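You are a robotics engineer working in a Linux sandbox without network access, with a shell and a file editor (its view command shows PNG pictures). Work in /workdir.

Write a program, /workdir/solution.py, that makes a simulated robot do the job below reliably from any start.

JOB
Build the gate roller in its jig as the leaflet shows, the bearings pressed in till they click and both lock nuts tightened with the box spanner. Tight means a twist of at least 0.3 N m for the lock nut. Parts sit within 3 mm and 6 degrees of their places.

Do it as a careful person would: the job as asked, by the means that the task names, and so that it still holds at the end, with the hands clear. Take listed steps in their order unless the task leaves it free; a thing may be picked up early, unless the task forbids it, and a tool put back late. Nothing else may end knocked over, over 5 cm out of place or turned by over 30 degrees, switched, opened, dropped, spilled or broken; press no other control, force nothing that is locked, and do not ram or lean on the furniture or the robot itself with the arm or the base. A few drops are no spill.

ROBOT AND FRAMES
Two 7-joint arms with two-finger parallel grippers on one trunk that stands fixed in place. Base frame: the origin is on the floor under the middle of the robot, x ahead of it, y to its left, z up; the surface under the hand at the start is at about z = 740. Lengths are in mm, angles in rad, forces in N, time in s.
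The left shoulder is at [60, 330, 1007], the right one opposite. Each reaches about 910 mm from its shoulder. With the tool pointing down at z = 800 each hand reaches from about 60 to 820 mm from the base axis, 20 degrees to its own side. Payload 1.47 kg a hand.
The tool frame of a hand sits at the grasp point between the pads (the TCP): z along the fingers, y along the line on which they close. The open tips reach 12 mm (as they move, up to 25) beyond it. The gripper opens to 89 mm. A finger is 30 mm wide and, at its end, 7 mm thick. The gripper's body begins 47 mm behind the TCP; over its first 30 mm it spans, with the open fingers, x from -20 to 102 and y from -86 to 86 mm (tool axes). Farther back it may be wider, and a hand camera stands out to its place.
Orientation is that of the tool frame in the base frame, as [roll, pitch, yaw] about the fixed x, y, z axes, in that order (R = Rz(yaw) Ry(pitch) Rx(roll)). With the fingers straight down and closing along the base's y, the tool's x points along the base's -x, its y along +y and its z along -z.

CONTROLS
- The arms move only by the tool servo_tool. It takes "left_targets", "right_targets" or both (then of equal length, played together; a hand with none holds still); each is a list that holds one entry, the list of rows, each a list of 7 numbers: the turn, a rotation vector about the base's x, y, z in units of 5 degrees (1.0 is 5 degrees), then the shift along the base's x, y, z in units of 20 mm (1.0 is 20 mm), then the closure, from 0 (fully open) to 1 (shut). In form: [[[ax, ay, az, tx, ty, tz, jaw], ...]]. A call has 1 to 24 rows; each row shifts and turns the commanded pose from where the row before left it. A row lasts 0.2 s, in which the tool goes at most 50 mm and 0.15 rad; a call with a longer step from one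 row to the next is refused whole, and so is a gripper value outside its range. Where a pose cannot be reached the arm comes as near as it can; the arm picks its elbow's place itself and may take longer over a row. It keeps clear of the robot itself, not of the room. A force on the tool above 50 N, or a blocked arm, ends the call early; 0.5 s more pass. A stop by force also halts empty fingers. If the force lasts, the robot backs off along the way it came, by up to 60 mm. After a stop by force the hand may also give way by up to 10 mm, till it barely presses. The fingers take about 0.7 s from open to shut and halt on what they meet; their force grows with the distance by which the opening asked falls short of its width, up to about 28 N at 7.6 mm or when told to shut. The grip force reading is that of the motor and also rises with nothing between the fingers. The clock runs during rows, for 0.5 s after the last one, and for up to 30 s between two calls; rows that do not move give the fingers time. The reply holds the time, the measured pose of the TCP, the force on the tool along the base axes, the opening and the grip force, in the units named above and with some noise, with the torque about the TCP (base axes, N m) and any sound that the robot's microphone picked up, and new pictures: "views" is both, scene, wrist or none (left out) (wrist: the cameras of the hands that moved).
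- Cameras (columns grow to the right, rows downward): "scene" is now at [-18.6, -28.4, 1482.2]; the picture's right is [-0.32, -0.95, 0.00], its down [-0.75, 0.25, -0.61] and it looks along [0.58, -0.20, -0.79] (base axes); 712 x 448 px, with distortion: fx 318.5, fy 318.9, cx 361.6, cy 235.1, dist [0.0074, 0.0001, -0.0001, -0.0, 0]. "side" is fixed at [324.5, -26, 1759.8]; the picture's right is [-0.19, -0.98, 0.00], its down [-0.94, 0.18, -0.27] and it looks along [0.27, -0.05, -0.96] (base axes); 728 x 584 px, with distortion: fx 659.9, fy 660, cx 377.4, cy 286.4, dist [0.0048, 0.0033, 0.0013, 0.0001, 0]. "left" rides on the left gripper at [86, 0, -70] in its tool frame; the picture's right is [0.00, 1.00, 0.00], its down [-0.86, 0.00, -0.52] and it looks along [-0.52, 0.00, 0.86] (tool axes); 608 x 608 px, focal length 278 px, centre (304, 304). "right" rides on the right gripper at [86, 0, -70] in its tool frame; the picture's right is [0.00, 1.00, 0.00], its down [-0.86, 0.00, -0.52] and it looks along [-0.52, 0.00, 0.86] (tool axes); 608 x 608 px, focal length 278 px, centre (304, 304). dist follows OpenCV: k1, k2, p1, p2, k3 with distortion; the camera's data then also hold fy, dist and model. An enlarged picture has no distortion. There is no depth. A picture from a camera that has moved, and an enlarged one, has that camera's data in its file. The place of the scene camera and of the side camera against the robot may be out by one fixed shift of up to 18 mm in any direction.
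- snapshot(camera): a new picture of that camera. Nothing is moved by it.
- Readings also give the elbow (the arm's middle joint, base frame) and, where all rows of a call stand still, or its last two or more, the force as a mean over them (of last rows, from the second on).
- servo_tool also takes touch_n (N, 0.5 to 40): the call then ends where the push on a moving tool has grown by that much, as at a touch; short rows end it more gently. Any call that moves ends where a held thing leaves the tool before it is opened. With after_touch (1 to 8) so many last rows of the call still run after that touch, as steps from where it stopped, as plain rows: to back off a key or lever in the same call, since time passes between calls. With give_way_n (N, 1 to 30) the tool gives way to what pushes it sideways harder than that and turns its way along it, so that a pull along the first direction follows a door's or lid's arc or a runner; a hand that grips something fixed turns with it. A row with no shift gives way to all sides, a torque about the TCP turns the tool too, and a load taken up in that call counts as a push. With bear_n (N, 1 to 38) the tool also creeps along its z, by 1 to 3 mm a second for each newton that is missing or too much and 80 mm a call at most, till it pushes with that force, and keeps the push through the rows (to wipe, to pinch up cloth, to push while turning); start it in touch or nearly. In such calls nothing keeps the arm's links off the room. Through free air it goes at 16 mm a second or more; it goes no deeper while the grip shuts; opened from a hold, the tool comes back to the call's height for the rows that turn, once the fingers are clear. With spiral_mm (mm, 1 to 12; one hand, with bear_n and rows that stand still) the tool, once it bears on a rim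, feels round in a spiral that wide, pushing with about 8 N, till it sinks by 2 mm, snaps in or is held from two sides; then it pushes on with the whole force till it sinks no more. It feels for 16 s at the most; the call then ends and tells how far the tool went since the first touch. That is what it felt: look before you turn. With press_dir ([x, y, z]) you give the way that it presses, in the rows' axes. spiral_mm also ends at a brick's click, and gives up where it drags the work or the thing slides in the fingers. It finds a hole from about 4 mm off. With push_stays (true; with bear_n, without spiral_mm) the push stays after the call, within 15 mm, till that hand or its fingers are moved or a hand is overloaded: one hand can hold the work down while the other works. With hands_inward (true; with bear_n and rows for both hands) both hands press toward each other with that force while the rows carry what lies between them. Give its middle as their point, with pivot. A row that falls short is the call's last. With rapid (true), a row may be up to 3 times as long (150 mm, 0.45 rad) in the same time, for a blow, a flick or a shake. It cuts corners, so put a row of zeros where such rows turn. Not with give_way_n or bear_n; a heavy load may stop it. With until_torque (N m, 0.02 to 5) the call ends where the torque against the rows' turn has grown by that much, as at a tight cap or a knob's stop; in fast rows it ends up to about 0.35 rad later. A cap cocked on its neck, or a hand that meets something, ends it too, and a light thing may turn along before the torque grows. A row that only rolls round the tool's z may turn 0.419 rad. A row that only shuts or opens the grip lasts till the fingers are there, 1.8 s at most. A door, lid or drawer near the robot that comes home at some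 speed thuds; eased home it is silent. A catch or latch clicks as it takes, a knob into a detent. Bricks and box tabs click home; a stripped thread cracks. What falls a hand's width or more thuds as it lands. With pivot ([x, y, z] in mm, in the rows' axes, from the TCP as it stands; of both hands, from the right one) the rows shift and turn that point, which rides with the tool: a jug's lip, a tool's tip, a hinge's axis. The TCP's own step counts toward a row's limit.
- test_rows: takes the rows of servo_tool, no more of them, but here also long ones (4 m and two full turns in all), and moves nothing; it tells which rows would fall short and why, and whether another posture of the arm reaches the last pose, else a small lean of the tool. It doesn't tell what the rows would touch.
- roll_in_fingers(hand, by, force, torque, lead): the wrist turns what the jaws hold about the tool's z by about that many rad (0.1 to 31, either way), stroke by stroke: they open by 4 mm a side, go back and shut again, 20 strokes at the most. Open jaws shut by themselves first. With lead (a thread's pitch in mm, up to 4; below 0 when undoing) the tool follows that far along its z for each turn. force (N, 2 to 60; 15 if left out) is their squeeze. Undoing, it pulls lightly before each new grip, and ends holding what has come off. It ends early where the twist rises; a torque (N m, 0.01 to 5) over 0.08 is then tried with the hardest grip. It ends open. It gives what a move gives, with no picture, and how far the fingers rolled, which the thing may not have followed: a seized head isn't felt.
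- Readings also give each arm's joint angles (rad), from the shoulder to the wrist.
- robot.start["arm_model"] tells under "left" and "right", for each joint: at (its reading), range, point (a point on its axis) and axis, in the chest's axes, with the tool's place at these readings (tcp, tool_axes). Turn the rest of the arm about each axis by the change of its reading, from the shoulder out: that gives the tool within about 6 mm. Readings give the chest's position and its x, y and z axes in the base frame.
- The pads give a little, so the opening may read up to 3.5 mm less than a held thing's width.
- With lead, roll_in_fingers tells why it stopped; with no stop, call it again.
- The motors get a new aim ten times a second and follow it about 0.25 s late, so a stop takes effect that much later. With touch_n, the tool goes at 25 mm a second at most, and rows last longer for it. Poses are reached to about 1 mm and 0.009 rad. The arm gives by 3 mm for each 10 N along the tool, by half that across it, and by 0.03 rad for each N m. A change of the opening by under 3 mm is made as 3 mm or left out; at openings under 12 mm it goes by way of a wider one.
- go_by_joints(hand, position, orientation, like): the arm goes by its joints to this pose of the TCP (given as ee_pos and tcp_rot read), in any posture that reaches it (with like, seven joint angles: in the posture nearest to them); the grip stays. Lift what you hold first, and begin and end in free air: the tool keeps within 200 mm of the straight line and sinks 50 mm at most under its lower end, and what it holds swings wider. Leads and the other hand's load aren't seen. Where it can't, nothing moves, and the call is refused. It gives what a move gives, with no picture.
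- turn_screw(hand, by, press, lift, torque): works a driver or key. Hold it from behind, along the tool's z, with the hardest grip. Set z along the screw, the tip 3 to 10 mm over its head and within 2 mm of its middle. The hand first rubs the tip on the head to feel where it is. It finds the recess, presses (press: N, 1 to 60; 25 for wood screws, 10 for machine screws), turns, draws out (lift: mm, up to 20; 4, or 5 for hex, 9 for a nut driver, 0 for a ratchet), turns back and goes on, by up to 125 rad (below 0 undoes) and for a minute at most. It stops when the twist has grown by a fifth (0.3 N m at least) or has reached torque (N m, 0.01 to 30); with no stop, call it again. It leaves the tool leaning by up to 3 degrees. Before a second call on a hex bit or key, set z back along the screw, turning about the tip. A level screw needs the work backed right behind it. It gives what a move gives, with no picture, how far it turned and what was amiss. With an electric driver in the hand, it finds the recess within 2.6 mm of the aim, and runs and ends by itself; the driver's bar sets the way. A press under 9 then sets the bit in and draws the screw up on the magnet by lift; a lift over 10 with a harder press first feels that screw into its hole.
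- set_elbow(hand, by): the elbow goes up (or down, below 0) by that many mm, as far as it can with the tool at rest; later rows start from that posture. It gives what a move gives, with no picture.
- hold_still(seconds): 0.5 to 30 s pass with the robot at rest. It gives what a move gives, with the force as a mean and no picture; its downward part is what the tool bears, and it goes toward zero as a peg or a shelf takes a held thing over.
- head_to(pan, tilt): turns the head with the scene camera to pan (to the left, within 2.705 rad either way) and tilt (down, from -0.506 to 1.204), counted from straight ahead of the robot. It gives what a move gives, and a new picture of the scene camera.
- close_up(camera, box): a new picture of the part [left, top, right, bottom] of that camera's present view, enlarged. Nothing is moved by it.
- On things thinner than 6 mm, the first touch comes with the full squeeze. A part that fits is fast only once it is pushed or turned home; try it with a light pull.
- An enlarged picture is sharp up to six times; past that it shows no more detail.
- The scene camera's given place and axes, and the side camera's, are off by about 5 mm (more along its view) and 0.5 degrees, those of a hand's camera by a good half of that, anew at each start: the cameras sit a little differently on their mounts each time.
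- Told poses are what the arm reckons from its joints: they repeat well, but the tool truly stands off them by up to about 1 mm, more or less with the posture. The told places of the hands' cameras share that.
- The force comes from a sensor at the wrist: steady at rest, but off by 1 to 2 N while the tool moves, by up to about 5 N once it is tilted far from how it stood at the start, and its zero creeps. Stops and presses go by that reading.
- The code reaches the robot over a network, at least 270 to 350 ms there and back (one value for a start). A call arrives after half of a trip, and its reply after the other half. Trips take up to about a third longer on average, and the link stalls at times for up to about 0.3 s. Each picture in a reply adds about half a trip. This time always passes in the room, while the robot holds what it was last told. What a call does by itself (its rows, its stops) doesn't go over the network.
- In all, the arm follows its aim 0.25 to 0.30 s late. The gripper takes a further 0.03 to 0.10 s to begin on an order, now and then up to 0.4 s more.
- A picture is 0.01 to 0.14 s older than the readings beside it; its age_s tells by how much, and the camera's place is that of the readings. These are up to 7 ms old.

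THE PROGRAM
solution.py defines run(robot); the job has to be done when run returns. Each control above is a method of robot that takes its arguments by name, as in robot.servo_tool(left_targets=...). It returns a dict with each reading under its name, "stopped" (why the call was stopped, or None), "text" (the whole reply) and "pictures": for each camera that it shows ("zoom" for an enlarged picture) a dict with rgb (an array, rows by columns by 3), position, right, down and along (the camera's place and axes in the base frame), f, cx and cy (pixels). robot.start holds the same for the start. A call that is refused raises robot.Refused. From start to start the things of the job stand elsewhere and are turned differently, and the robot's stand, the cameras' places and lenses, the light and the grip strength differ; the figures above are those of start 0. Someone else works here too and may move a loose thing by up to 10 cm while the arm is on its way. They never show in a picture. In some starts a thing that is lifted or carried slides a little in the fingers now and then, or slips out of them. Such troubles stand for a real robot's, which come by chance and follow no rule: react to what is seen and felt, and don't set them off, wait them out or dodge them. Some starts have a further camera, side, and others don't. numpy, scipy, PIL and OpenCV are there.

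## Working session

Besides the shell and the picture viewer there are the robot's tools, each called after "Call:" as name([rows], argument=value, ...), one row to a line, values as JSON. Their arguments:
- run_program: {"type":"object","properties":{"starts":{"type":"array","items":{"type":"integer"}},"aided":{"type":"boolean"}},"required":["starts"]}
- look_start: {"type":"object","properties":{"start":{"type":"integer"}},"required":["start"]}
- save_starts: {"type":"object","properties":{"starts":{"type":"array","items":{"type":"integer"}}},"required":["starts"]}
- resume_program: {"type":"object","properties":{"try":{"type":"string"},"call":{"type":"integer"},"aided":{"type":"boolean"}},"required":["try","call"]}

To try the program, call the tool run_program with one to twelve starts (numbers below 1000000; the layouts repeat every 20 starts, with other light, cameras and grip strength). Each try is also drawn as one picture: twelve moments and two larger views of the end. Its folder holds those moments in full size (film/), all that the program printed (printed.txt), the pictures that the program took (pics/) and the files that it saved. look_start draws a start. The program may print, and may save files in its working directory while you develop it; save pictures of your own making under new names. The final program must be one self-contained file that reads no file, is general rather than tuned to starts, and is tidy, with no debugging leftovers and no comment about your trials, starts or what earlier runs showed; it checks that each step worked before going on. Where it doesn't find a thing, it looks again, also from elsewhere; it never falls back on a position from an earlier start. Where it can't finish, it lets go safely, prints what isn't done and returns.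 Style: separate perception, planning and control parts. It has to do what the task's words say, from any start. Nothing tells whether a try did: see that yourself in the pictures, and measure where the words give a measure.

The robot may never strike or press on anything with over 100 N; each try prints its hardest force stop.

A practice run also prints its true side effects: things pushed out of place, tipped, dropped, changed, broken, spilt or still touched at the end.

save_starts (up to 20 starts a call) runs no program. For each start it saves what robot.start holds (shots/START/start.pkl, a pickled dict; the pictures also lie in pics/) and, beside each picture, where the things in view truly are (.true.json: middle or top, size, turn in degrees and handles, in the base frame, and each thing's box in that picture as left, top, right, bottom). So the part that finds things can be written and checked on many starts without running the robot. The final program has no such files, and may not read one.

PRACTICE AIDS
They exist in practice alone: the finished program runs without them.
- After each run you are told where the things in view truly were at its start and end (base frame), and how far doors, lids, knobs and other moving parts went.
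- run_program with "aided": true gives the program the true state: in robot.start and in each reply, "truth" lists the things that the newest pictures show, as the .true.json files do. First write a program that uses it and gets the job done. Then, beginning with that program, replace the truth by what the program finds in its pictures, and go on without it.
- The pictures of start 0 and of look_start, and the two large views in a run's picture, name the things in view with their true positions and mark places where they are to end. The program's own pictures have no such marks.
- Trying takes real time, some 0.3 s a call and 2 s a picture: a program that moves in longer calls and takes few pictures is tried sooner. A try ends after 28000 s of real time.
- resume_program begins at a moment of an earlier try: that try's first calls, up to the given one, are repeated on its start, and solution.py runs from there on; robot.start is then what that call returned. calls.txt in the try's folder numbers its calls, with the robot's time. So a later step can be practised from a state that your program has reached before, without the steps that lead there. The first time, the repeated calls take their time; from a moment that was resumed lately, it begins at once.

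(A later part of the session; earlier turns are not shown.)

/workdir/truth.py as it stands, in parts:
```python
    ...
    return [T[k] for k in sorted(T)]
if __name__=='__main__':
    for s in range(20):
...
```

View /workdir/v/side2.png

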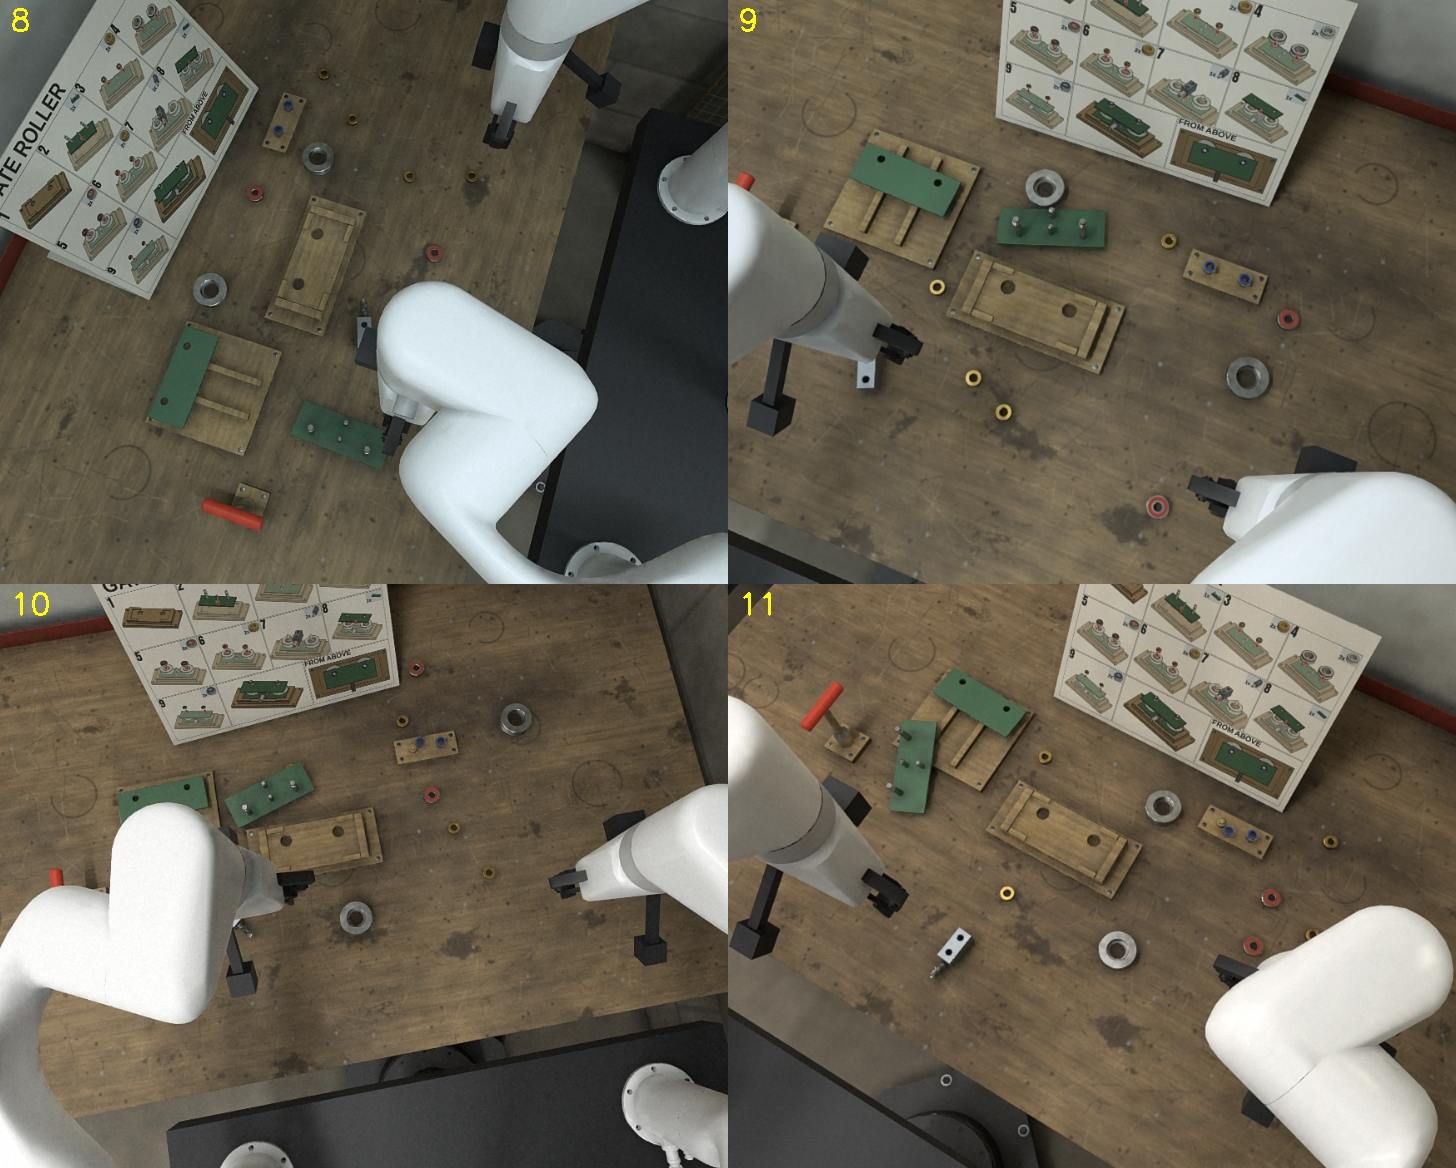

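View /workdir/v/side3.png

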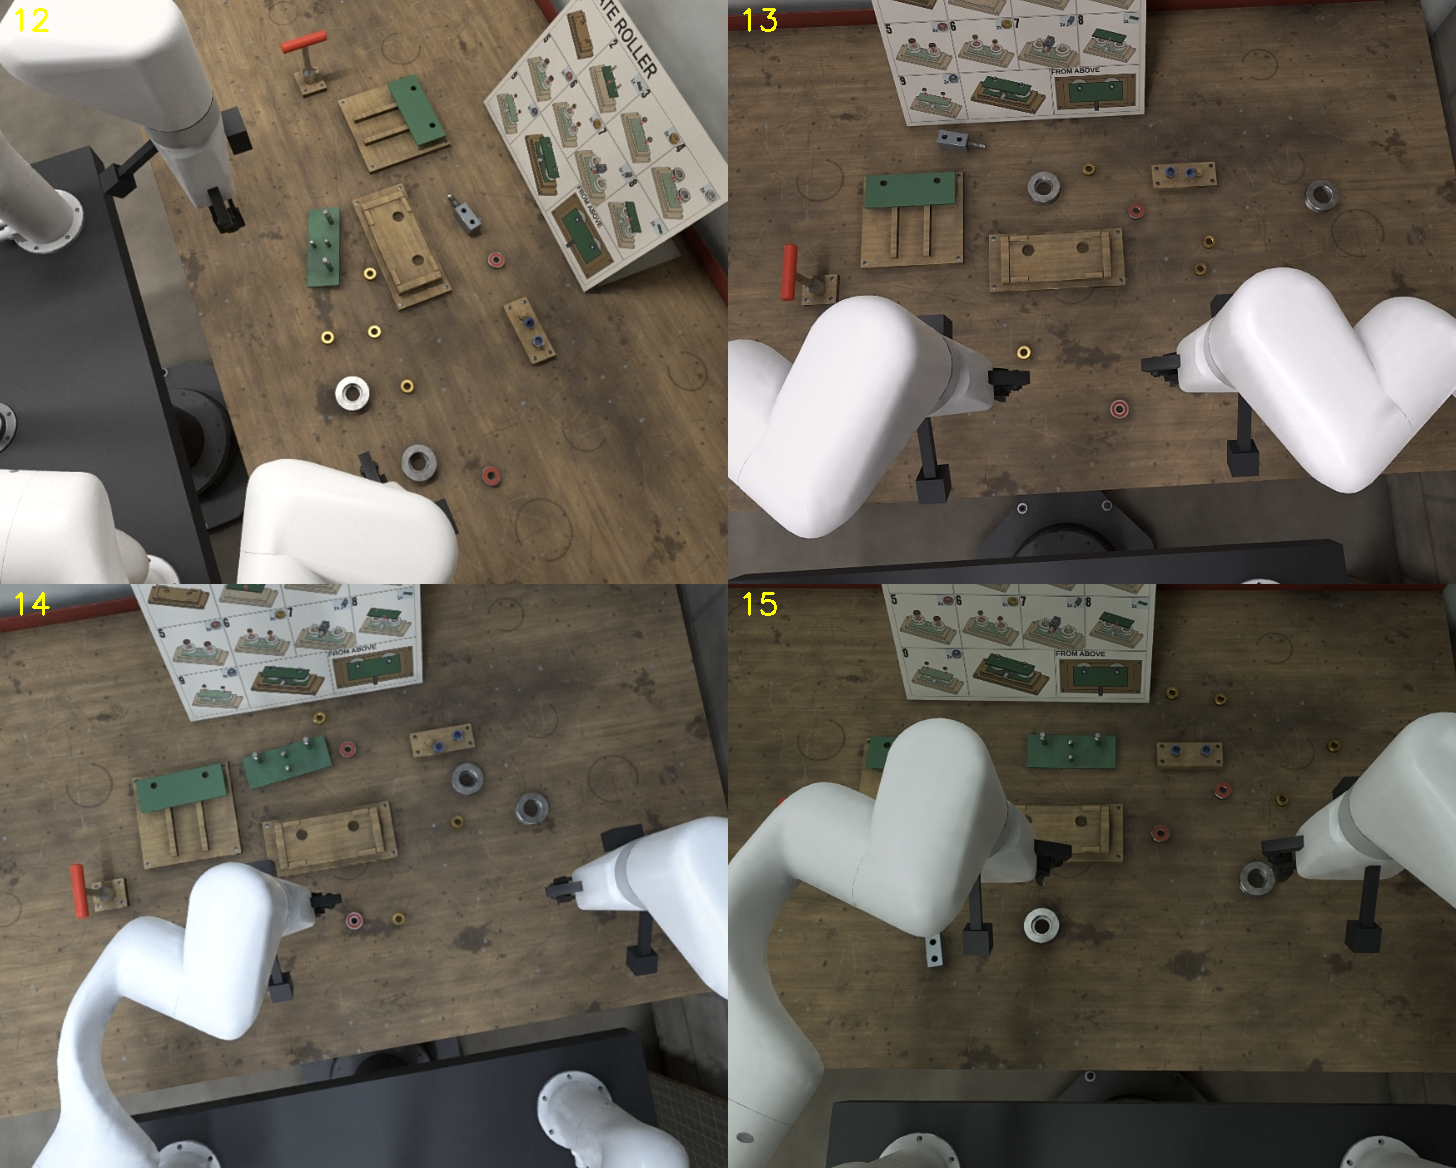

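View /workdir/v/side4.png

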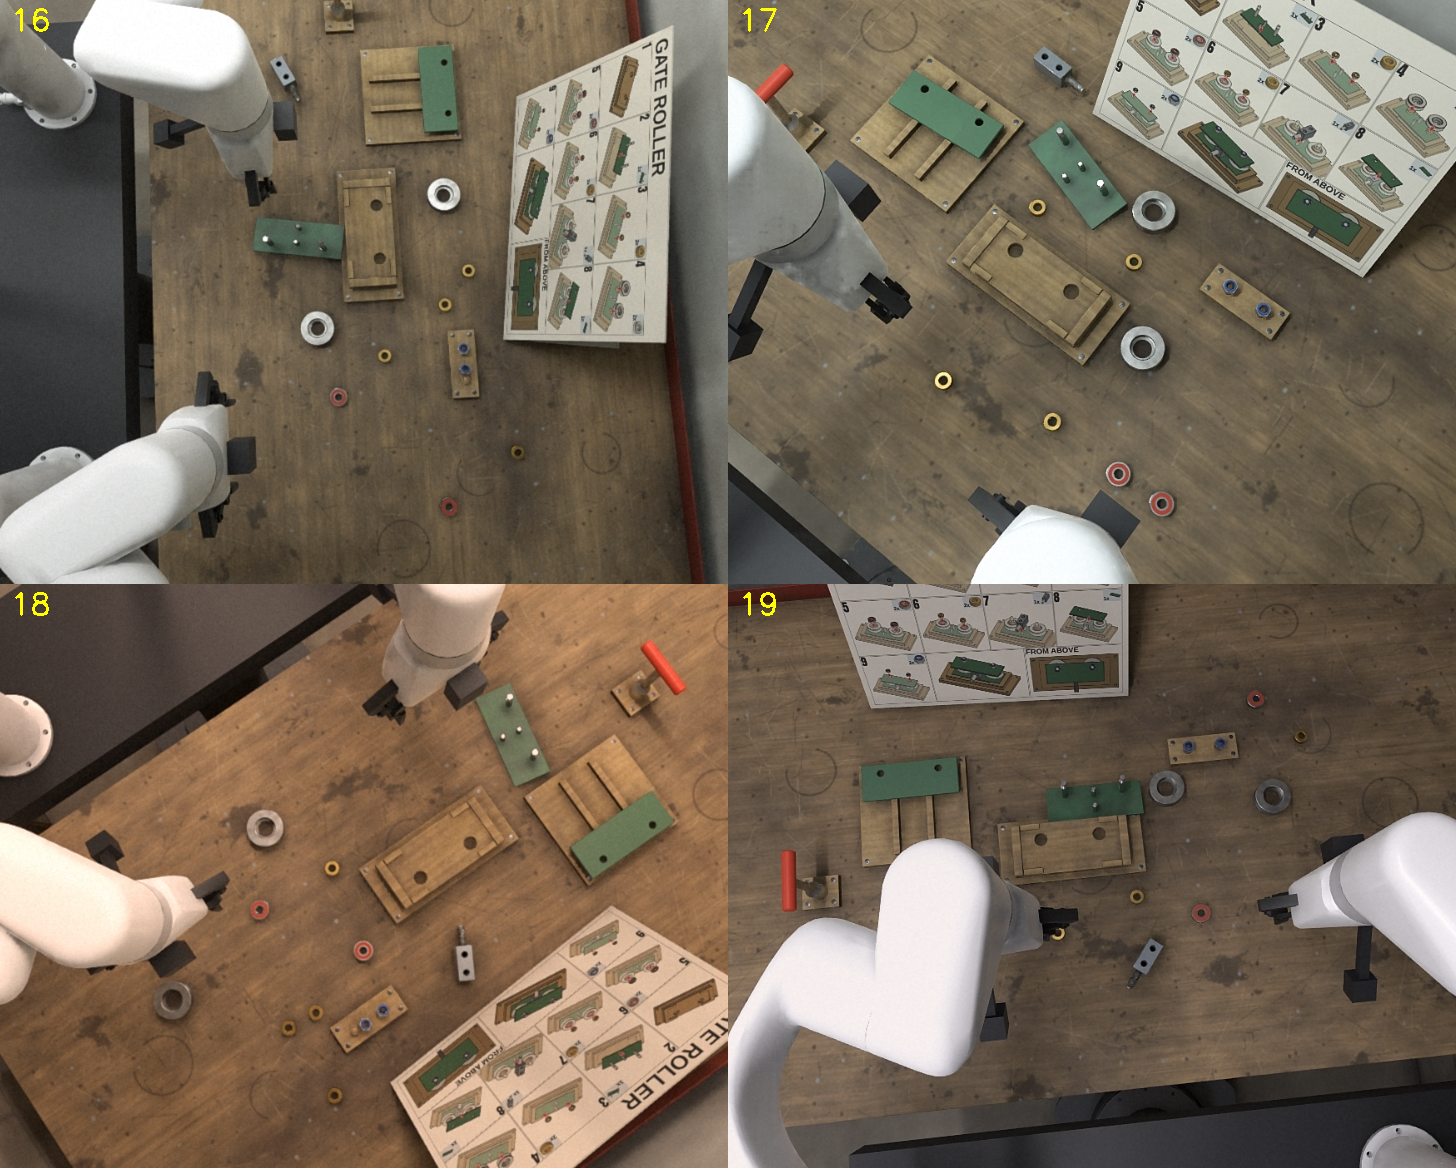

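```bash
cd /workdir; cat > solution.py <<'E'
import numpy as np, pickle
from scipy.spatial.transform import Rotation as Rot
def run(robot):
    st=robot.start
    # left hand aside
    rows=[[0,0,0,0,2.0,0.5,0]]*8
    r=robot.servo_tool(left_targets=[rows],views='both')
    print(r['text'])
    r=robot.head_to(pan=0.1,tilt=0.7)
    print(r['text'])
    cam=r['pictures']['scene']
    def proj(cam,p):
        d=np.array(p)-cam['position']; z=d@cam['along']
        return cam['cx']+cam['f']*(d@cam['right'])/z, cam['cy']+cam['f']*(d@cam['down'])/z
    u,v=proj(cam,[980,0,850])
    r=robot.close_up(camera='scene',box=[int(u-100),int(v-70),int(u+100),int(v+70)])
    print(r['text'],{k:(x if k!='rgb' else x.shape) for k,x in r['pictures']['zoom'].items()})
    for du in (-40,40):
      for dv in (-25,25):
        r=robot.close_up(camera='scene',box=[int(u+du-45),int(v+dv-30),int(u+du+45),int(v+dv+30)])
    r=robot.close_up(camera='side',box=[240,220,410,410])
    print(r['text'],{k:(x if k!='rgb' else x.shape) for k,x in r['pictures']['zoom'].items()})
    r=robot.close_up(camera='side',box=[230,30,420,140])
    r=robot.close_up(camera='side',box=[400,140,500,210])
    print(r.get('truth'))
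E
```

```text
(no output)
```

Call:
run_program(starts=[0], aided=true)

```text
start 0: the program ran to its end; ended at 9 s after 10 calls; force stops 0; side effects: none; picture: runs/002_start0/film.png
truly, at the start (base frame, mm): axle plate middle [522.0, 20.0, 780.0], turned -40.0 degrees; stem block middle [546.0, 145.0, 754.0], turned -76.0 degrees; cover plate middle [725.0, 240.0, 766.0], turned -91.0 degrees; grooved wheel middle [537.0, -4.0, 749.0], turned 123.0 degrees; brass spacer middle [679.0, -312.0, 744.0], turned -115.0 degrees; brass spacer middle [592.0, -400.0, 744.0], turned 17.0 degrees; grooved wheel middle [738.0, -101.0, 749.0], turned -93.0 degrees; brass spacer middle [826.0, -99.0, 744.0], turned -172.0 degrees; brass spacer middle [629.0, -191.0, 744.0], turned -102.0 degrees; ball bearing middle [487.0, -314.0, 744.0], turned 168.0 degrees; lock nut middle [764.0, -215.0, 760.0], turned -95.0 degrees; ball bearing middle [536.0, -194.0, 744.0], turned 123.0 degrees; lock nut middle [770.0, -250.0, 764.0], turned -90.0 degrees; box spanner middle [600.0, 390.0, 808.0], turned 0.0 degrees
truly, at the end (base frame, mm): axle plate middle [522.0, 20.0, 780.0], turned -40.0 degrees; stem block middle [546.0, 145.0, 754.0], turned -76.0 degrees; cover plate middle [725.0, 240.0, 766.0], turned -91.0 degrees; grooved wheel middle [537.0, -4.0, 749.0], turned 123.0 degrees; brass spacer middle [679.0, -312.0, 744.0], turned -115.0 degrees; brass spacer middle [592.0, -400.0, 744.0], turned 17.0 degrees; grooved wheel middle [738.0, -101.0, 749.0], turned -93.0 degrees; brass spacer middle [826.0, -99.0, 744.0], turned -172.0 degrees; brass spacer middle [629.0, -191.0, 744.0], turned -102.0 degrees; ball bearing middle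 [487.0, -314.0, 744.0], turned 168.0 degrees; lock nut middle [764.0, -215.0, 760.0], turned -95.0 degrees; ball bearing middle [536.0, -194.0, 744.0], turned 123.0 degrees; lock nut middle [770.0, -250.0, 764.0], turned -90.0 degrees; box spanner middle [600.0, 390.0, 808.0], turned 0.0 degrees
951,  0.    ]), 'down': array([-0.6406, -0.0636, -0.7652]), 'along': array([ 0.7615,  0.0756, -0.6438]), 'f': 1023.7, 'cx': 264.9, 'cy': 340.2, 'age_s': 0.106, 'rgb': (449, 712, 3)}
3.06 times; it has an f, cx and cy of its own {'position': array([ 324.5,  -26. , 1759.8]), 'right': array([-0.1888, -0.982 ,  0.    ]), 'down': array([-0.9444,  0.1815, -0.2743]), 'along': array([ 0.2693, -0.0518, -0.9617]), 'f': 2018.9, 'cx': 524.3, 'cy': 203.3, 'age_s': 0.092, 'rgb': (581, 728, 3)}
[{'name': 'axle plate', 'centre': [522.0, 20.0, 780.0], 'size': [150.0, 58.0, 55.0], 'yaw': -40.0, 'tilt': 12, 'foot_top_z': [737.0, 823.0]}, {'name': 'stem block', 'centre': [546.0, 145.0, 754.0], 'size': [24.0, 81.0, 28.0], 'yaw': -76.0, 'tilt': 0, 'foot_top_z': [740.0, 767.0]}, {'name': 'cover plate', 'centre': [725.0, 240.0, 766.0], 'size': [150.0, 58.0, 5.0], 'yaw': -91.0, 'tilt': 0, 'foot_top_z': [764.0, 769.0]}, {'name': 'grooved wheel', 'centre': [537.0, -4.0, 749.0], 'size': [56.0, 56.0, 18.0], 'yaw': 123.0, 'tilt': 0, 'foot_top_z': [740.0, 758.0]}, {'name': 'brass spacer', 'centre': [679.0, -312.0, 744.0], 'size': [22.0, 22.0, 9.0], 'yaw': -115.0, 'tilt': 0, 'foot_top_z': [740.0, 749.0]}, {'name': 'brass spacer', 'centre': [592.0, -400.0, 744.0], 'size': [22.0, 22.0, 9.0], 'yaw': 17.0, 'tilt': 0, 'foot_top_z': [740.0, 749.0]}, {'name': 'grooved wheel', 'centre': [738.0, -101.0, 749.0], 'size': [56.0, 56.0, 18.0], 'yaw': -93.0, 'tilt': 0, 'foot_top_z': [740.0, 758.0]}, {'name': 'brass spacer',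 'centre': [826.0, -99.0, 744.0], 'size': [22.0, 22.0, 9.0], 'yaw': -172.0, 'tilt': 0, 'foot_top_z': [740.0, 749.0]}, {'name': 'brass spacer', 'centre': [629.0, -191.0, 744.0], 'size': [22.0, 22.0, 9.0], 'yaw': -102.0, 'tilt': 0, 'foot_top_z': [740.0, 749.0]}, {'name': 'ball bearing', 'centre': [487.0, -314.0, 744.0], 'size': [30.0, 30.0, 9.0], 'yaw': 168.0, 'tilt': 0, 'foot_top_z': [740.0, 749.0]}, {'name': 'lock nut', 'centre': [764.0, -215.0, 760.0], 'size': [17.0, 20.0, 8.0], 'yaw': -95.0, 'tilt': 31, 'foot_top_z': [752.0, 768.0]}, {'name': 'ball bearing', 'centre': [536.0, -194.0, 744.0], 'size': [30.0, 30.0, 9.0], 'yaw': 123.0, 'tilt': 0, 'foot_top_z': [740.0, 749.0]}, {'name': 'lock nut', 'centre': [770.0, -250.0, 764.0], 'size': [17.0, 20.0, 8.0], 'yaw': -90.0, 'tilt': 0, 'foot_top_z': [760.0, 768.0]}, {'name': 'box spanner', 'centre': [600.0, 390.0, 808.0], 'size': [84.0, 27.0, 113.0], 'yaw': 0.0, 'tilt': 0, 'foot_top_z': [752.0, 865.0], 'handles': [[600.0, 390.0, 856.0]]}]
```

```bash
cd /workdir; ls runs runs/002_start0 runs/002_start0/pics runs/002_start0/film; cat runs/002_start0/calls.txt; head -c 3000 runs/002_start0/printed.txt
```

```text
runs:
002_start0

runs/002_start0:
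calls.txt
film
film.png
pics
printed.txt
solution.py

runs/002_start0/film:
00_0s.png
01_0s.png
02_2s.png
03_2s.png
04_2s.png
05_2s.png
06_4s.png
07_4s.png
08_4s.png
09_4s.png
10_9s.png
11_9s.png

runs/002_start0/pics:
000_left.json
000_left.png
000_right.json
000_right.png
000_scene.json
000_scene.png
000_side.json
000_side.png
001_left.json
001_left.png
001_scene.json
001_scene.png
002_scene.json
002_scene.png
003_zoom.json
003_zoom.png
004_zoom.json
004_zoom.png
005_zoom.json
005_zoom.png
006_zoom.json
006_zoom.png
007_zoom.json
007_zoom.png
008_zoom.json
008_zoom.png
009_zoom.json
009_zoom.png
010_zoom.json
010_zoom.png
1 2.4 s servo_tool
2 4.3 s head_to
3 4.9 s close_up
4 5.5 s close_up
5 6.1 s close_up
6 6.6 s close_up
7 7.2 s close_up
8 7.7 s close_up
9 8.3 s close_up
10 8.8 s close_up
time: 2.4
left_ee_pos: [444.9, 449.1, 1088.3]
left_tcp_rot: [-3.14, 0.0, 3.14]
left_wrist_force: [-0.1, -0.5, 0.0]
left_wrist_torque: [0.06, -0.02, 0.0]
left_width: 88.7
left_grasp_force: 0.0
left_joint angles: [0.941, -0.529, -0.944, 1.936, -0.419, 1.539, -3.061]
left_elbow: [23.1, 452.9, 1276.1]
right_ee_pos: [555.2, -288.8, 989.6]
right_tcp_rot: [3.141, 0.002, 3.14]
right_wrist_force: [0.1, -0.3, -0.2]
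right_wrist_torque: [0.04, 0.01, 0.0]
right_width: 88.7
right_grasp_force: 0.1
right_joint angles: [1.932, -0.649, -1.527, 1.847, -0.663, 1.377, -2.574]
right_elbow: [171.1, -474.9, 1241.9]
left joints allow a turn about the tool's z of: [0.698, -6.283]
chest position: [-0.0, 0.1, 1006.9]
chest axes: [[1.0, 0.0, 0.0], [0.0, 1.0, 0.0001], [0.0, -0.0001, 1.0]]
head pan, tilt: [-0.328, 0.911]
time: 4.3
left_ee_pos: [444.7, 449.7, 1088.6]
left_tcp_rot: [3.141, 0.0, 3.141]
left_wrist_force: [0.0, 0.1, -0.1]
left_wrist_torque: [-0.01, 0.0, 0.0]
left_width: 88.7
left_grasp_force: 0.0
left_joint angles: [0.937, -0.527, -0.942, 1.937, -0.419, 1.538, -3.061]
left_elbow: [22.8, 452.1, 1276.1]
right_ee_pos: [555.2, -288.7, 989.8]
right_tcp_rot: [3.141, 0.002, 3.14]
right_wrist_force: [-0.3, -0.3, 0.1]
right_wrist_torque: [0.03, -0.05, 0.0]
right_width: 88.7
right_grasp_force: 0.1
right_joint angles: [1.934, -0.649, -1.527, 1.845, -0.663, 1.377, -2.574]
right_elbow: [171.1, -474.9, 1241.9]
chest position: [-0.0, 0.2, 1006.9]
chest axes: [[1.0, 0.0, 0.0], [0.0, 1.0, 0.0], [0.0, 0.0, 1.0]]
head pan, tilt: [0.099, 0.7]
3.21 times; it has an f, cx and cy of its own {'position': array([-1.1000e+00,  1.0100e+01,  1.5023e+03]), 'right': array([ 0.0988, -0.9951,  0.    ]), 'down': array([-0.6406, -0.0636, -0.7652]), 'along': array([ 0.7615,  0.0756, -0.6438]), 'f': 1023.7, 'cx': 264.9, 'cy': 340.2, 'age_s': 0.106, 'rgb': (449, 712, 3)}
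3.06 times; it has an f, cx and cy of its own {'position': array([ 324.5,  -26. , 1759.8]), 'right': array([-0.1888, -0.982 ,  0.    ]), 'down': array([-0.9444,  0.1815, -0.2743]), 'along': array([ 0.2693, -0.0518, -0.9617]), 'f': 2018.9, 'cx': 524.3, 'cy': 203.3, 'age_s': 0.092, 'rgb': (581, 728, 3)}
[{'name': 'axle plate', 'centre': [522.0, 20.0, 780.0], 'size': [150.0, 58.0, 55.0], 'yaw': -40.0, 'tilt': 12, 'foot_top_z': [737.0, 823.0]}, {'name': 'stem block', 'centre': [546.0, 145.0, 754.0], 'size': [24.0, 81.0, 28.0], 'yaw': -76.0, 'tilt': 0, 'foot_top_z': [740.0, 767.0]}, {'name': 'cover plate', 'centre': [725.0, 240.0, 766.0], 'size': [150.0, 58.0, 5.0], 'yaw': -91.0, 'tilt': 0, 'foot_top_z': [764.0, 769.0]}, {'name': 'grooved wheel', 'centre': [537.0, -4.0, 749.0], 'size': [56.0, 56.0, 18.0], 'yaw': 123.0, 'tilt': 0, 'foot_top_z': [740.0, 758.0]}, {'name': 'brass spacer', 'centre': [679.0, -312.0, 744.0], 'size': [22.0, 22.0, 9.0], 'yaw': -115.0, 'tilt': 0, 'foot_top_z': [740.0, 749.0]}, {'name': 'brass spacer', 'centre': [592.0, -400.0, 744.0], 'size': [22.0, 22.0, 9.0], 'yaw': 17.0, 'tilt': 0, 'foot_top_z': [740.0, 749.0]}, 
```

```bash
cd /workdir; cat > mont.py <<'E'
import sys,cv2,numpy as np
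def mont(files,out,cols=2,w=None):
    ims=[cv2.imread(f) if isinstance(f,str) else f for f in files]
    if w: ims=[cv2.resize(i,(w,int(i.shape[0]*w/i.shape[1])),interpolation=cv2.INTER_AREA) for i in ims]
    H=max(i.shape[0] for i in ims);W=max(i.shape[1] for i in ims)
    rows=(len(ims)+cols-1)//cols
    M=np.zeros((H*rows,W*cols,3),np.uint8)
    for k,i in enumerate(ims):
        M[k//cols*H:k//cols*H+i.shape[0],k%cols*W:k%cols*W+i.shape[1]]=i
        if isinstance(files[k],str): cv2.putText(M,files[k].split('/')[-1][:-4],(k%cols*W+4,k//cols*H+14),0,0.45,(0,255,255),1)
    cv2.imwrite(out,M)
if __name__=='__main__':
    mont(sys.argv[3:],'/workdir/v/m.png',int(sys.argv[1]),int(sys.argv[2]) or None)
E
python3 mont.py 2 0 runs/002_start0/pics/00[4-7]_zoom.png; cp v/m.png v/m2.png;  python3 mont.py 2 0 runs/002_start0/pics/00[389]_zoom.png runs/002_start0/pics/010_zoom.png
```

```text
(no output)
```

View /workdir/v/m2.png

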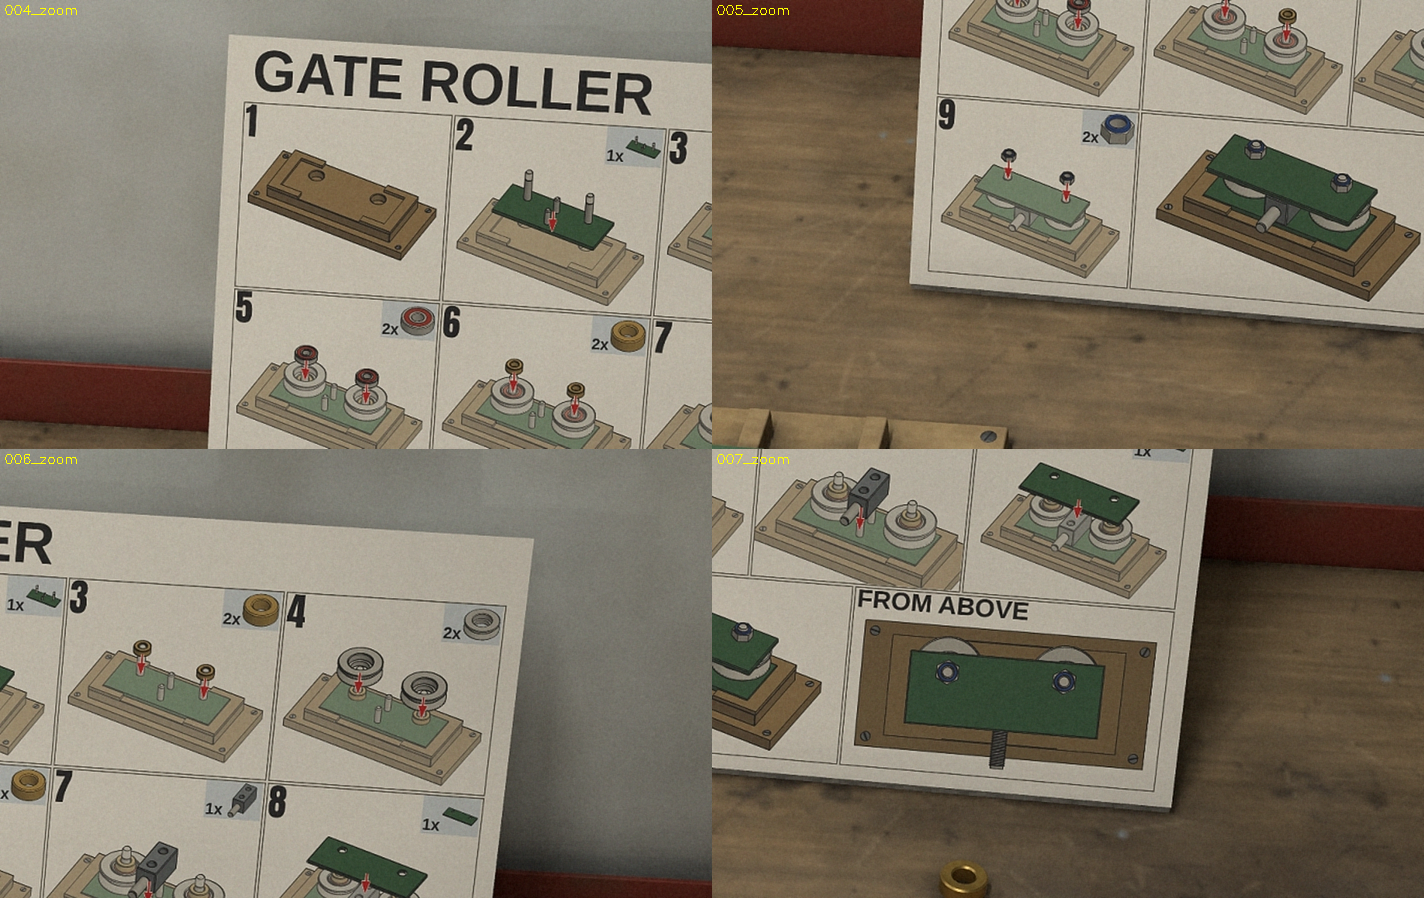

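View /workdir/v/m.png

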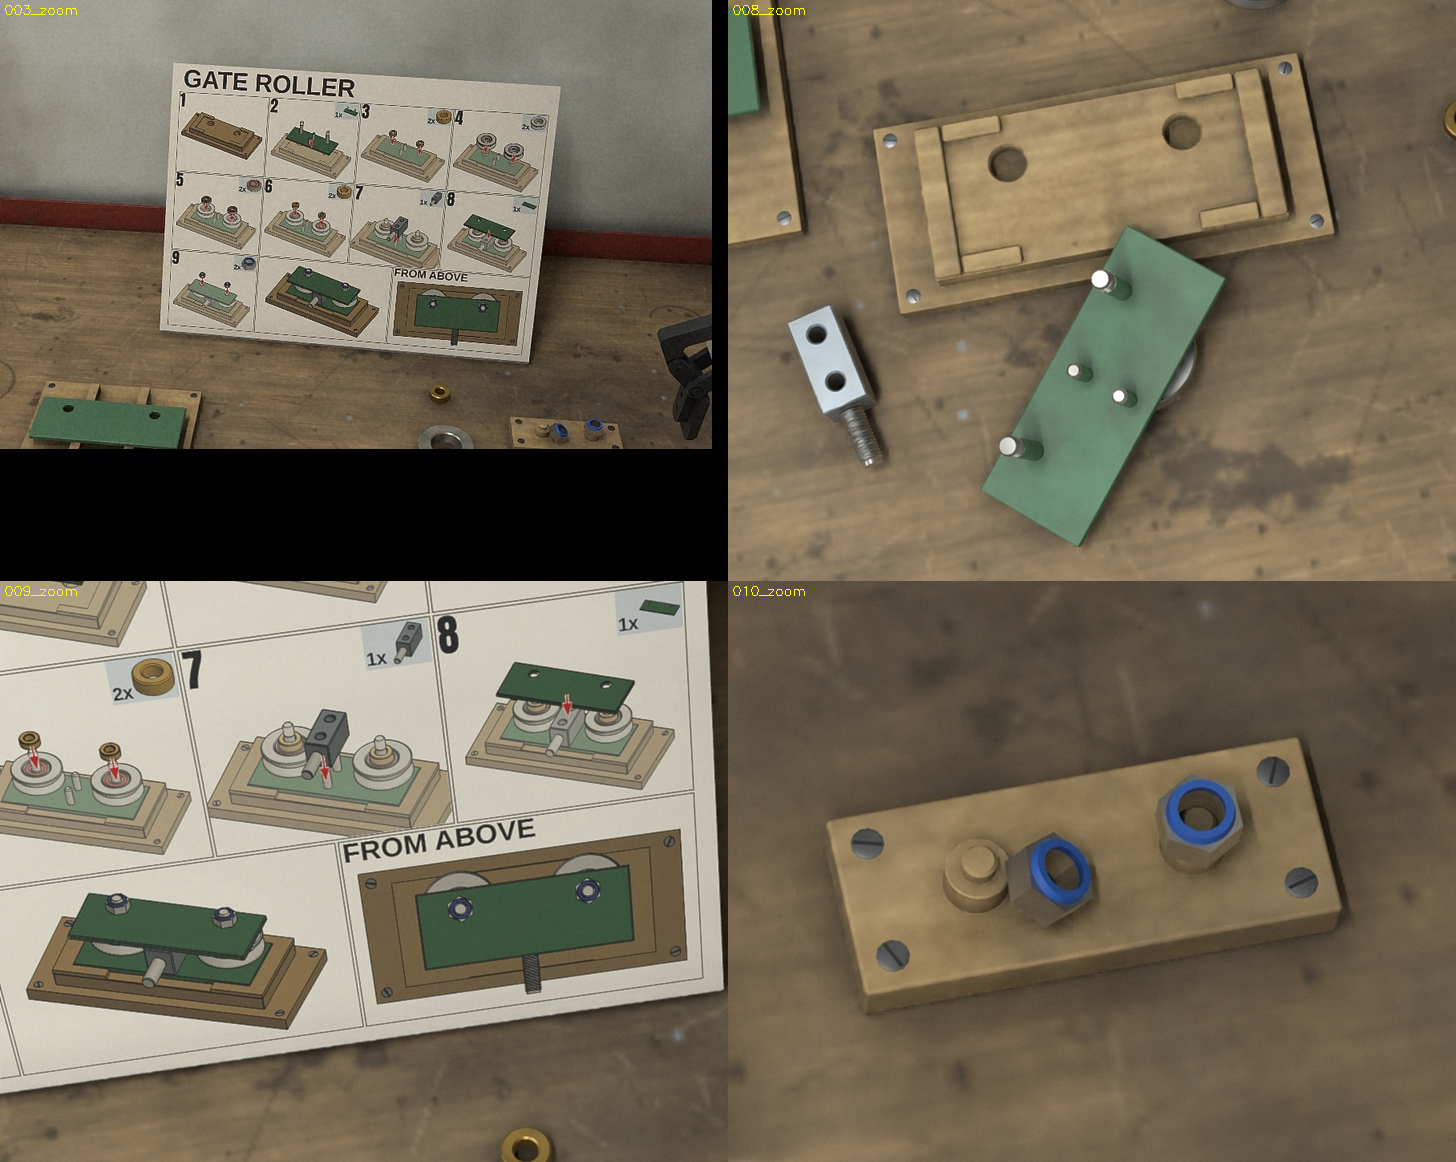

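```bash
cd /workdir; mkdir -p dev; cat > dev/x0.py <<'E'
import numpy as np, pickle, cv2, os, time
from scipy.spatial.transform import Rotation as Rot
np.set_printoptions(precision=2,suppress=True,linewidth=200)
def down(yaw,tilt=0.0):
    # yaw: heading of tool x ; tilt>0: fingers lean toward tool x
    return (Rot.from_euler('z',yaw)*Rot.from_euler('y',-tilt)*Rot.from_euler('x',np.pi)).as_matrix()
class X:
    def __init__(s,robot):
        s.r=robot; s.last=robot.start; s.jaw={'left':0,'right':0}; s.log=[]
    def pose(s,h):
        return np.array(s.last[h+'_ee_pos']),Rot.from_euler('xyz',s.last[h+'_tcp_rot']).as_matrix()
    def rows(s,h,rows,**k):
        s.last=s.r.servo_tool(**{h+'_targets':[[list(map(float,r)) for r in rows]]},**k); return s.last
    def move(s,h,p,R=None,jaw=None,step=40,**k):
        p0,R0=s.pose(h)
        if R is None: R=R0
        if jaw is not None: s.jaw[h]=jaw
        w=Rot.from_matrix(R@R0.T).as_rotvec(); d=np.array(p)-p0
        n=int(max(1,np.ceil(np.linalg.norm(d)/step),np.ceil(np.linalg.norm(w)/0.14)))
        row=[*(np.degrees(w)/5/n),*(d/20/n),s.jaw[h]]
        while n>0:
            s.rows(h,[row]*min(n,24),**k); n-=24
            if s.last['stopped']: print('STOP',s.last['stopped']); break
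        return s.last
    def show(s,h,tag=''):
        l=s.last; print(tag,'t',l['time'],l[h+'_ee_pos'],l[h+'_tcp_rot'],'F',l[h+'_wrist_force'],'T',l[h+'_wrist_torque'],'w',l[h+'_width'],l[h+'_grasp_force'],'q',l[h+'_joint angles'],l['stopped'])
    def zoom(s,h,p,half):
        t,R=s.pose(h); c=R.T@(np.array(p)-t)-[86,0,-70]
        z=c@[-0.5167,0,0.8562]; u=304+278.4*c[1]/z; v=304+278.4*(c@[-0.8562,0,-0.5167])/z
        r=max(51,278.4*half/z); r=min(r,303); u=np.clip(u,r,607-r); v=np.clip(v,r,607-r)
        o=s.r.close_up(camera=h,box=[int(u-r),int(v-r),int(u+r),int(v+r)])
        return o
E
cat dev/x0.py - > solution.py <<'E'
def run(robot):
    x=X(robot); print(os.getcwd())
    t0=time.time()
    h='right'
    x.move(h,[600,-250,900],down(np.pi/2+0.3)); x.show(h); print(x.last['text'])
    print(robot.test_rows(right_targets=[[[0,0,0,15,5,-5,0]]]))
    x.move(h,[700,-120,830],down(np.pi*0.9)); x.show(h)
    o=x.zoom(h,[738,-101,750],40); print({k:v for k,v in o.items() if k not in('pictures','truth')})
    x.move(h,[600,-191,830],down(np.pi)); x.show(h)
    x.zoom(h,[629,-191,745],20); x.zoom(h,[536,-194,745],25)
    # repeatability of commanded pose
    for i in range(3):
        x.rows(h,[[0,0,0,0,0,0,0]]); x.show(h,'zero')
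    for i in range(6):
        x.rows(h,[[0,0,0,0.01,0,0,0]]); x.show(h,'+0.2x')
    # touch the table with several openings
    x.move(h,[560,-300,790],down(np.pi))
    for jaw in (0,0.2,0.37,0.55,0.66,0.75,0.85,1.0):
        x.move(h,[560,-300,780],down(np.pi),jaw=jaw); x.rows(h,[[0,0,0,0,0,0,jaw]]*3); x.show(h,'above')
        x.rows(h,[[0,0,0,0,0,-0.07,jaw]]*24,touch_n=3); x.show(h,'touch %.2f'%jaw)
        x.last=robot.hold_still(seconds=0.5); x.show(h,'rest')
    x.move(h,[560,-300,850],down(np.pi)); robot.snapshot(camera='right')
    x.move(h,[500,-250,900],down(np.pi),jaw=0.75)
    h='left'
    x.move(h,[560,145,860],down(np.pi)); x.show(h)
    x.zoom(h,[546,145,754],55)
    x.zoom(h,[522,20,780],100)
    x.move(h,[480,390,920],down(np.pi)); x.show(h)
    x.move(h,[440,390,830],down(np.pi)); x.show(h)
    x.zoom(h,[600,390,800],70)
    x.zoom(h,[600,390,760],30)
    x.move(h,[440,390,950],down(np.pi)); x.show(h)
    x.move('right',[400,-100,1050],down(np.pi),jaw=0.75)
    r=robot.head_to(pan=-0.24,tilt=0.75)
    robot.close_up(camera='scene',box=[270,150,450,310])
    print(time.time()-t0)
E
```

```text
(no output)
```

Call:
run_program(starts=[0], aided=true)

```text
start 0: the program ran to its end; ended at 107 s after 63 calls; force stops 0; side effects: none; picture: runs/003_start0/film.png
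truly, at the start (base frame, mm): axle plate middle [522.0, 20.0, 780.0], turned -40.0 degrees; stem block middle [546.0, 145.0, 754.0], turned -76.0 degrees; cover plate middle [725.0, 240.0, 766.0], turned -91.0 degrees; grooved wheel middle [537.0, -4.0, 749.0], turned 123.0 degrees; brass spacer middle [679.0, -312.0, 744.0], turned -115.0 degrees; brass spacer middle [592.0, -400.0, 744.0], turned 17.0 degrees; grooved wheel middle [738.0, -101.0, 749.0], turned -93.0 degrees; brass spacer middle [826.0, -99.0, 744.0], turned -172.0 degrees; brass spacer middle [629.0, -191.0, 744.0], turned -102.0 degrees; ball bearing middle [487.0, -314.0, 744.0], turned 168.0 degrees; lock nut middle [764.0, -215.0, 760.0], turned -95.0 degrees; ball bearing middle [536.0, -194.0, 744.0], turned 123.0 degrees; lock nut middle [770.0, -250.0, 764.0], turned -90.0 degrees; box spanner middle [600.0, 390.0, 808.0], turned 0.0 degrees
truly, at the end (base frame, mm): axle plate middle [522.0, 20.0, 780.0], turned -40.0 degrees; stem block middle [546.0, 145.0, 754.0], turned -76.0 degrees; cover plate middle [725.0, 240.0, 766.0], turned -91.0 degrees; grooved wheel middle [537.0, -4.0, 749.0], turned 123.0 degrees; brass spacer middle [679.0, -312.0, 744.0], turned -115.0 degrees; brass spacer middle [592.0, -400.0, 744.0], turned 17.0 degrees; grooved wheel middle [738.0, -101.0, 749.0], turned -93.0 degrees; brass spacer middle [826.0, -99.0, 744.0], turned -172.0 degrees; brass spacer middle [629.0, -191.0, 744.0], turned -102.0 degrees; ball bearing middle [487.0, -314.0, 744.0], turned 168.0 degrees; lock nut middle [764.0, -215.0, 760.0], turned -95.0 degrees; ball bearing middle [536.0, -194.0, 744.0], turned 123.0 degrees; lock nut middle [770.0, -250.0, 764.0], turned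 -90.0 degrees; box spanner middle [600.0, 390.0, 808.0], turned 0.0 degrees
] None
touch 0.75 t 71.0 [560.0, -300.0, 765.2] [3.14, 0.002, -3.14] F [-0.2, 0.1, 0.1] T [-0.02, -0.01, 0.01] w 22.0 0.0 q [2.147, -0.902, -1.983, 2.042, -1.052, 0.974, -2.403] stopped in row 13 (right hand): the force on the tool changed by as much as was asked; the commanded pose now lies on the row's line, as far along as the tool got
rest t 72.3 [560.1, -299.9, 765.2] [3.14, 0.002, -3.14] F [-0.1, 0.2, 0.1] T [-0.03, -0.02, 0.01] w 22.0 0.1 q [2.147, -0.902, -1.983, 2.042, -1.054, 0.972, -2.403] None
above t 75.6 [559.9, -300.2, 779.9] [-3.135, 0.0, -3.14] F [-0.2, 0.2, -0.3] T [-0.02, -0.04, 0.0] w 13.1 0.0 q [2.133, -0.88, -1.95, 2.04, -1.026, 1.004, -2.414] None
touch 0.85 t 79.0 [559.9, -300.3, 765.2] [-3.135, -0.002, -3.14] F [0.2, -0.3, 0.1] T [0.03, 0.01, 0.01] w 12.7 0.1 q [2.15, -0.904, -1.981, 2.039, -1.058, 0.983, -2.4] stopped in row 13 (right hand): the force on the tool changed by as much as was asked; the commanded pose now lies on the row's line, as far along as the tool got
rest t 80.3 [559.9, -300.3, 765.2] [-3.135, -0.002, -3.14] F [0.1, -0.2, 0.1] T [0.03, 0.01, 0.01] w 12.7 0.1 q [2.15, -0.904, -1.981, 2.039, -1.058, 0.983, -2.4] None
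above t 83.0 [559.6, -300.0, 780.0] [3.14, 0.002, -3.14] F [0.1, 0.0, -0.3] T [0.0, 0.0, 0.0] w 0.0 22.2 q [2.122, -0.887, -1.943, 2.044, -1.03, 1.0, -2.416] None
touch 1.00 t 86.5 [560.0, -300.1, 764.4] [3.14, 0.002, -3.14] F [0.2, -0.1, 0.0] T [0.0, 0.01, 0.01] w 0.0 22.6 q [2.143, -0.911, -1.977, 2.04, -1.063, 0.979, -2.4] stopped in row 13 (right hand): the force on the tool changed by as much as was asked; the commanded pose now lies on the row's line, as far along as the tool got
rest t 87.8 [559.9, -300.1, 764.4] [3.14, 0.002, -3.14] F [0.1, -0.1, -0.1] T [0.02, 0.0, 0.0] w 0.0 21.7 q [2.143, -0.911, -1.977, 2.04, -1.063, 0.979, -2.4] None
 t 93.3 [560.5, 144.7, 860.2] [3.141, -0.002, 3.141] F [0.2, -0.1, 0.3] T [0.01, 0.02, 0.0] w 88.7 0.0 q [0.653, 0.349, -0.325, 1.93, 0.141, 0.887, -2.885] None
 t 98.5 [479.0, 389.4, 919.5] [-3.14, 0.002, 3.14] F [-0.2, -0.2, 0.0] T [0.02, -0.03, 0.0] w 88.7 0.0 q [-1.639, 1.011, 1.822, 2.21, -0.977, 1.419, -2.545] None
 t 100.1 [440.3, 390.2, 830.3] [3.141, 0.0, -3.14] F [0.0, 0.2, 0.1] T [-0.03, 0.0, 0.0] w 88.7 0.0 q [-1.723, 1.061, 1.67, 2.429, -1.154, 1.251, -2.475] None
 t 102.7 [439.5, 389.9, 950.5] [3.141, 0.002, 3.141] F [-0.2, 0.3, 0.1] T [-0.04, -0.03, -0.01] w 88.7 0.0 q [-1.787, 1.025, 1.986, 2.29, -0.902, 1.485, -2.552] None
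73.10839223861694
```

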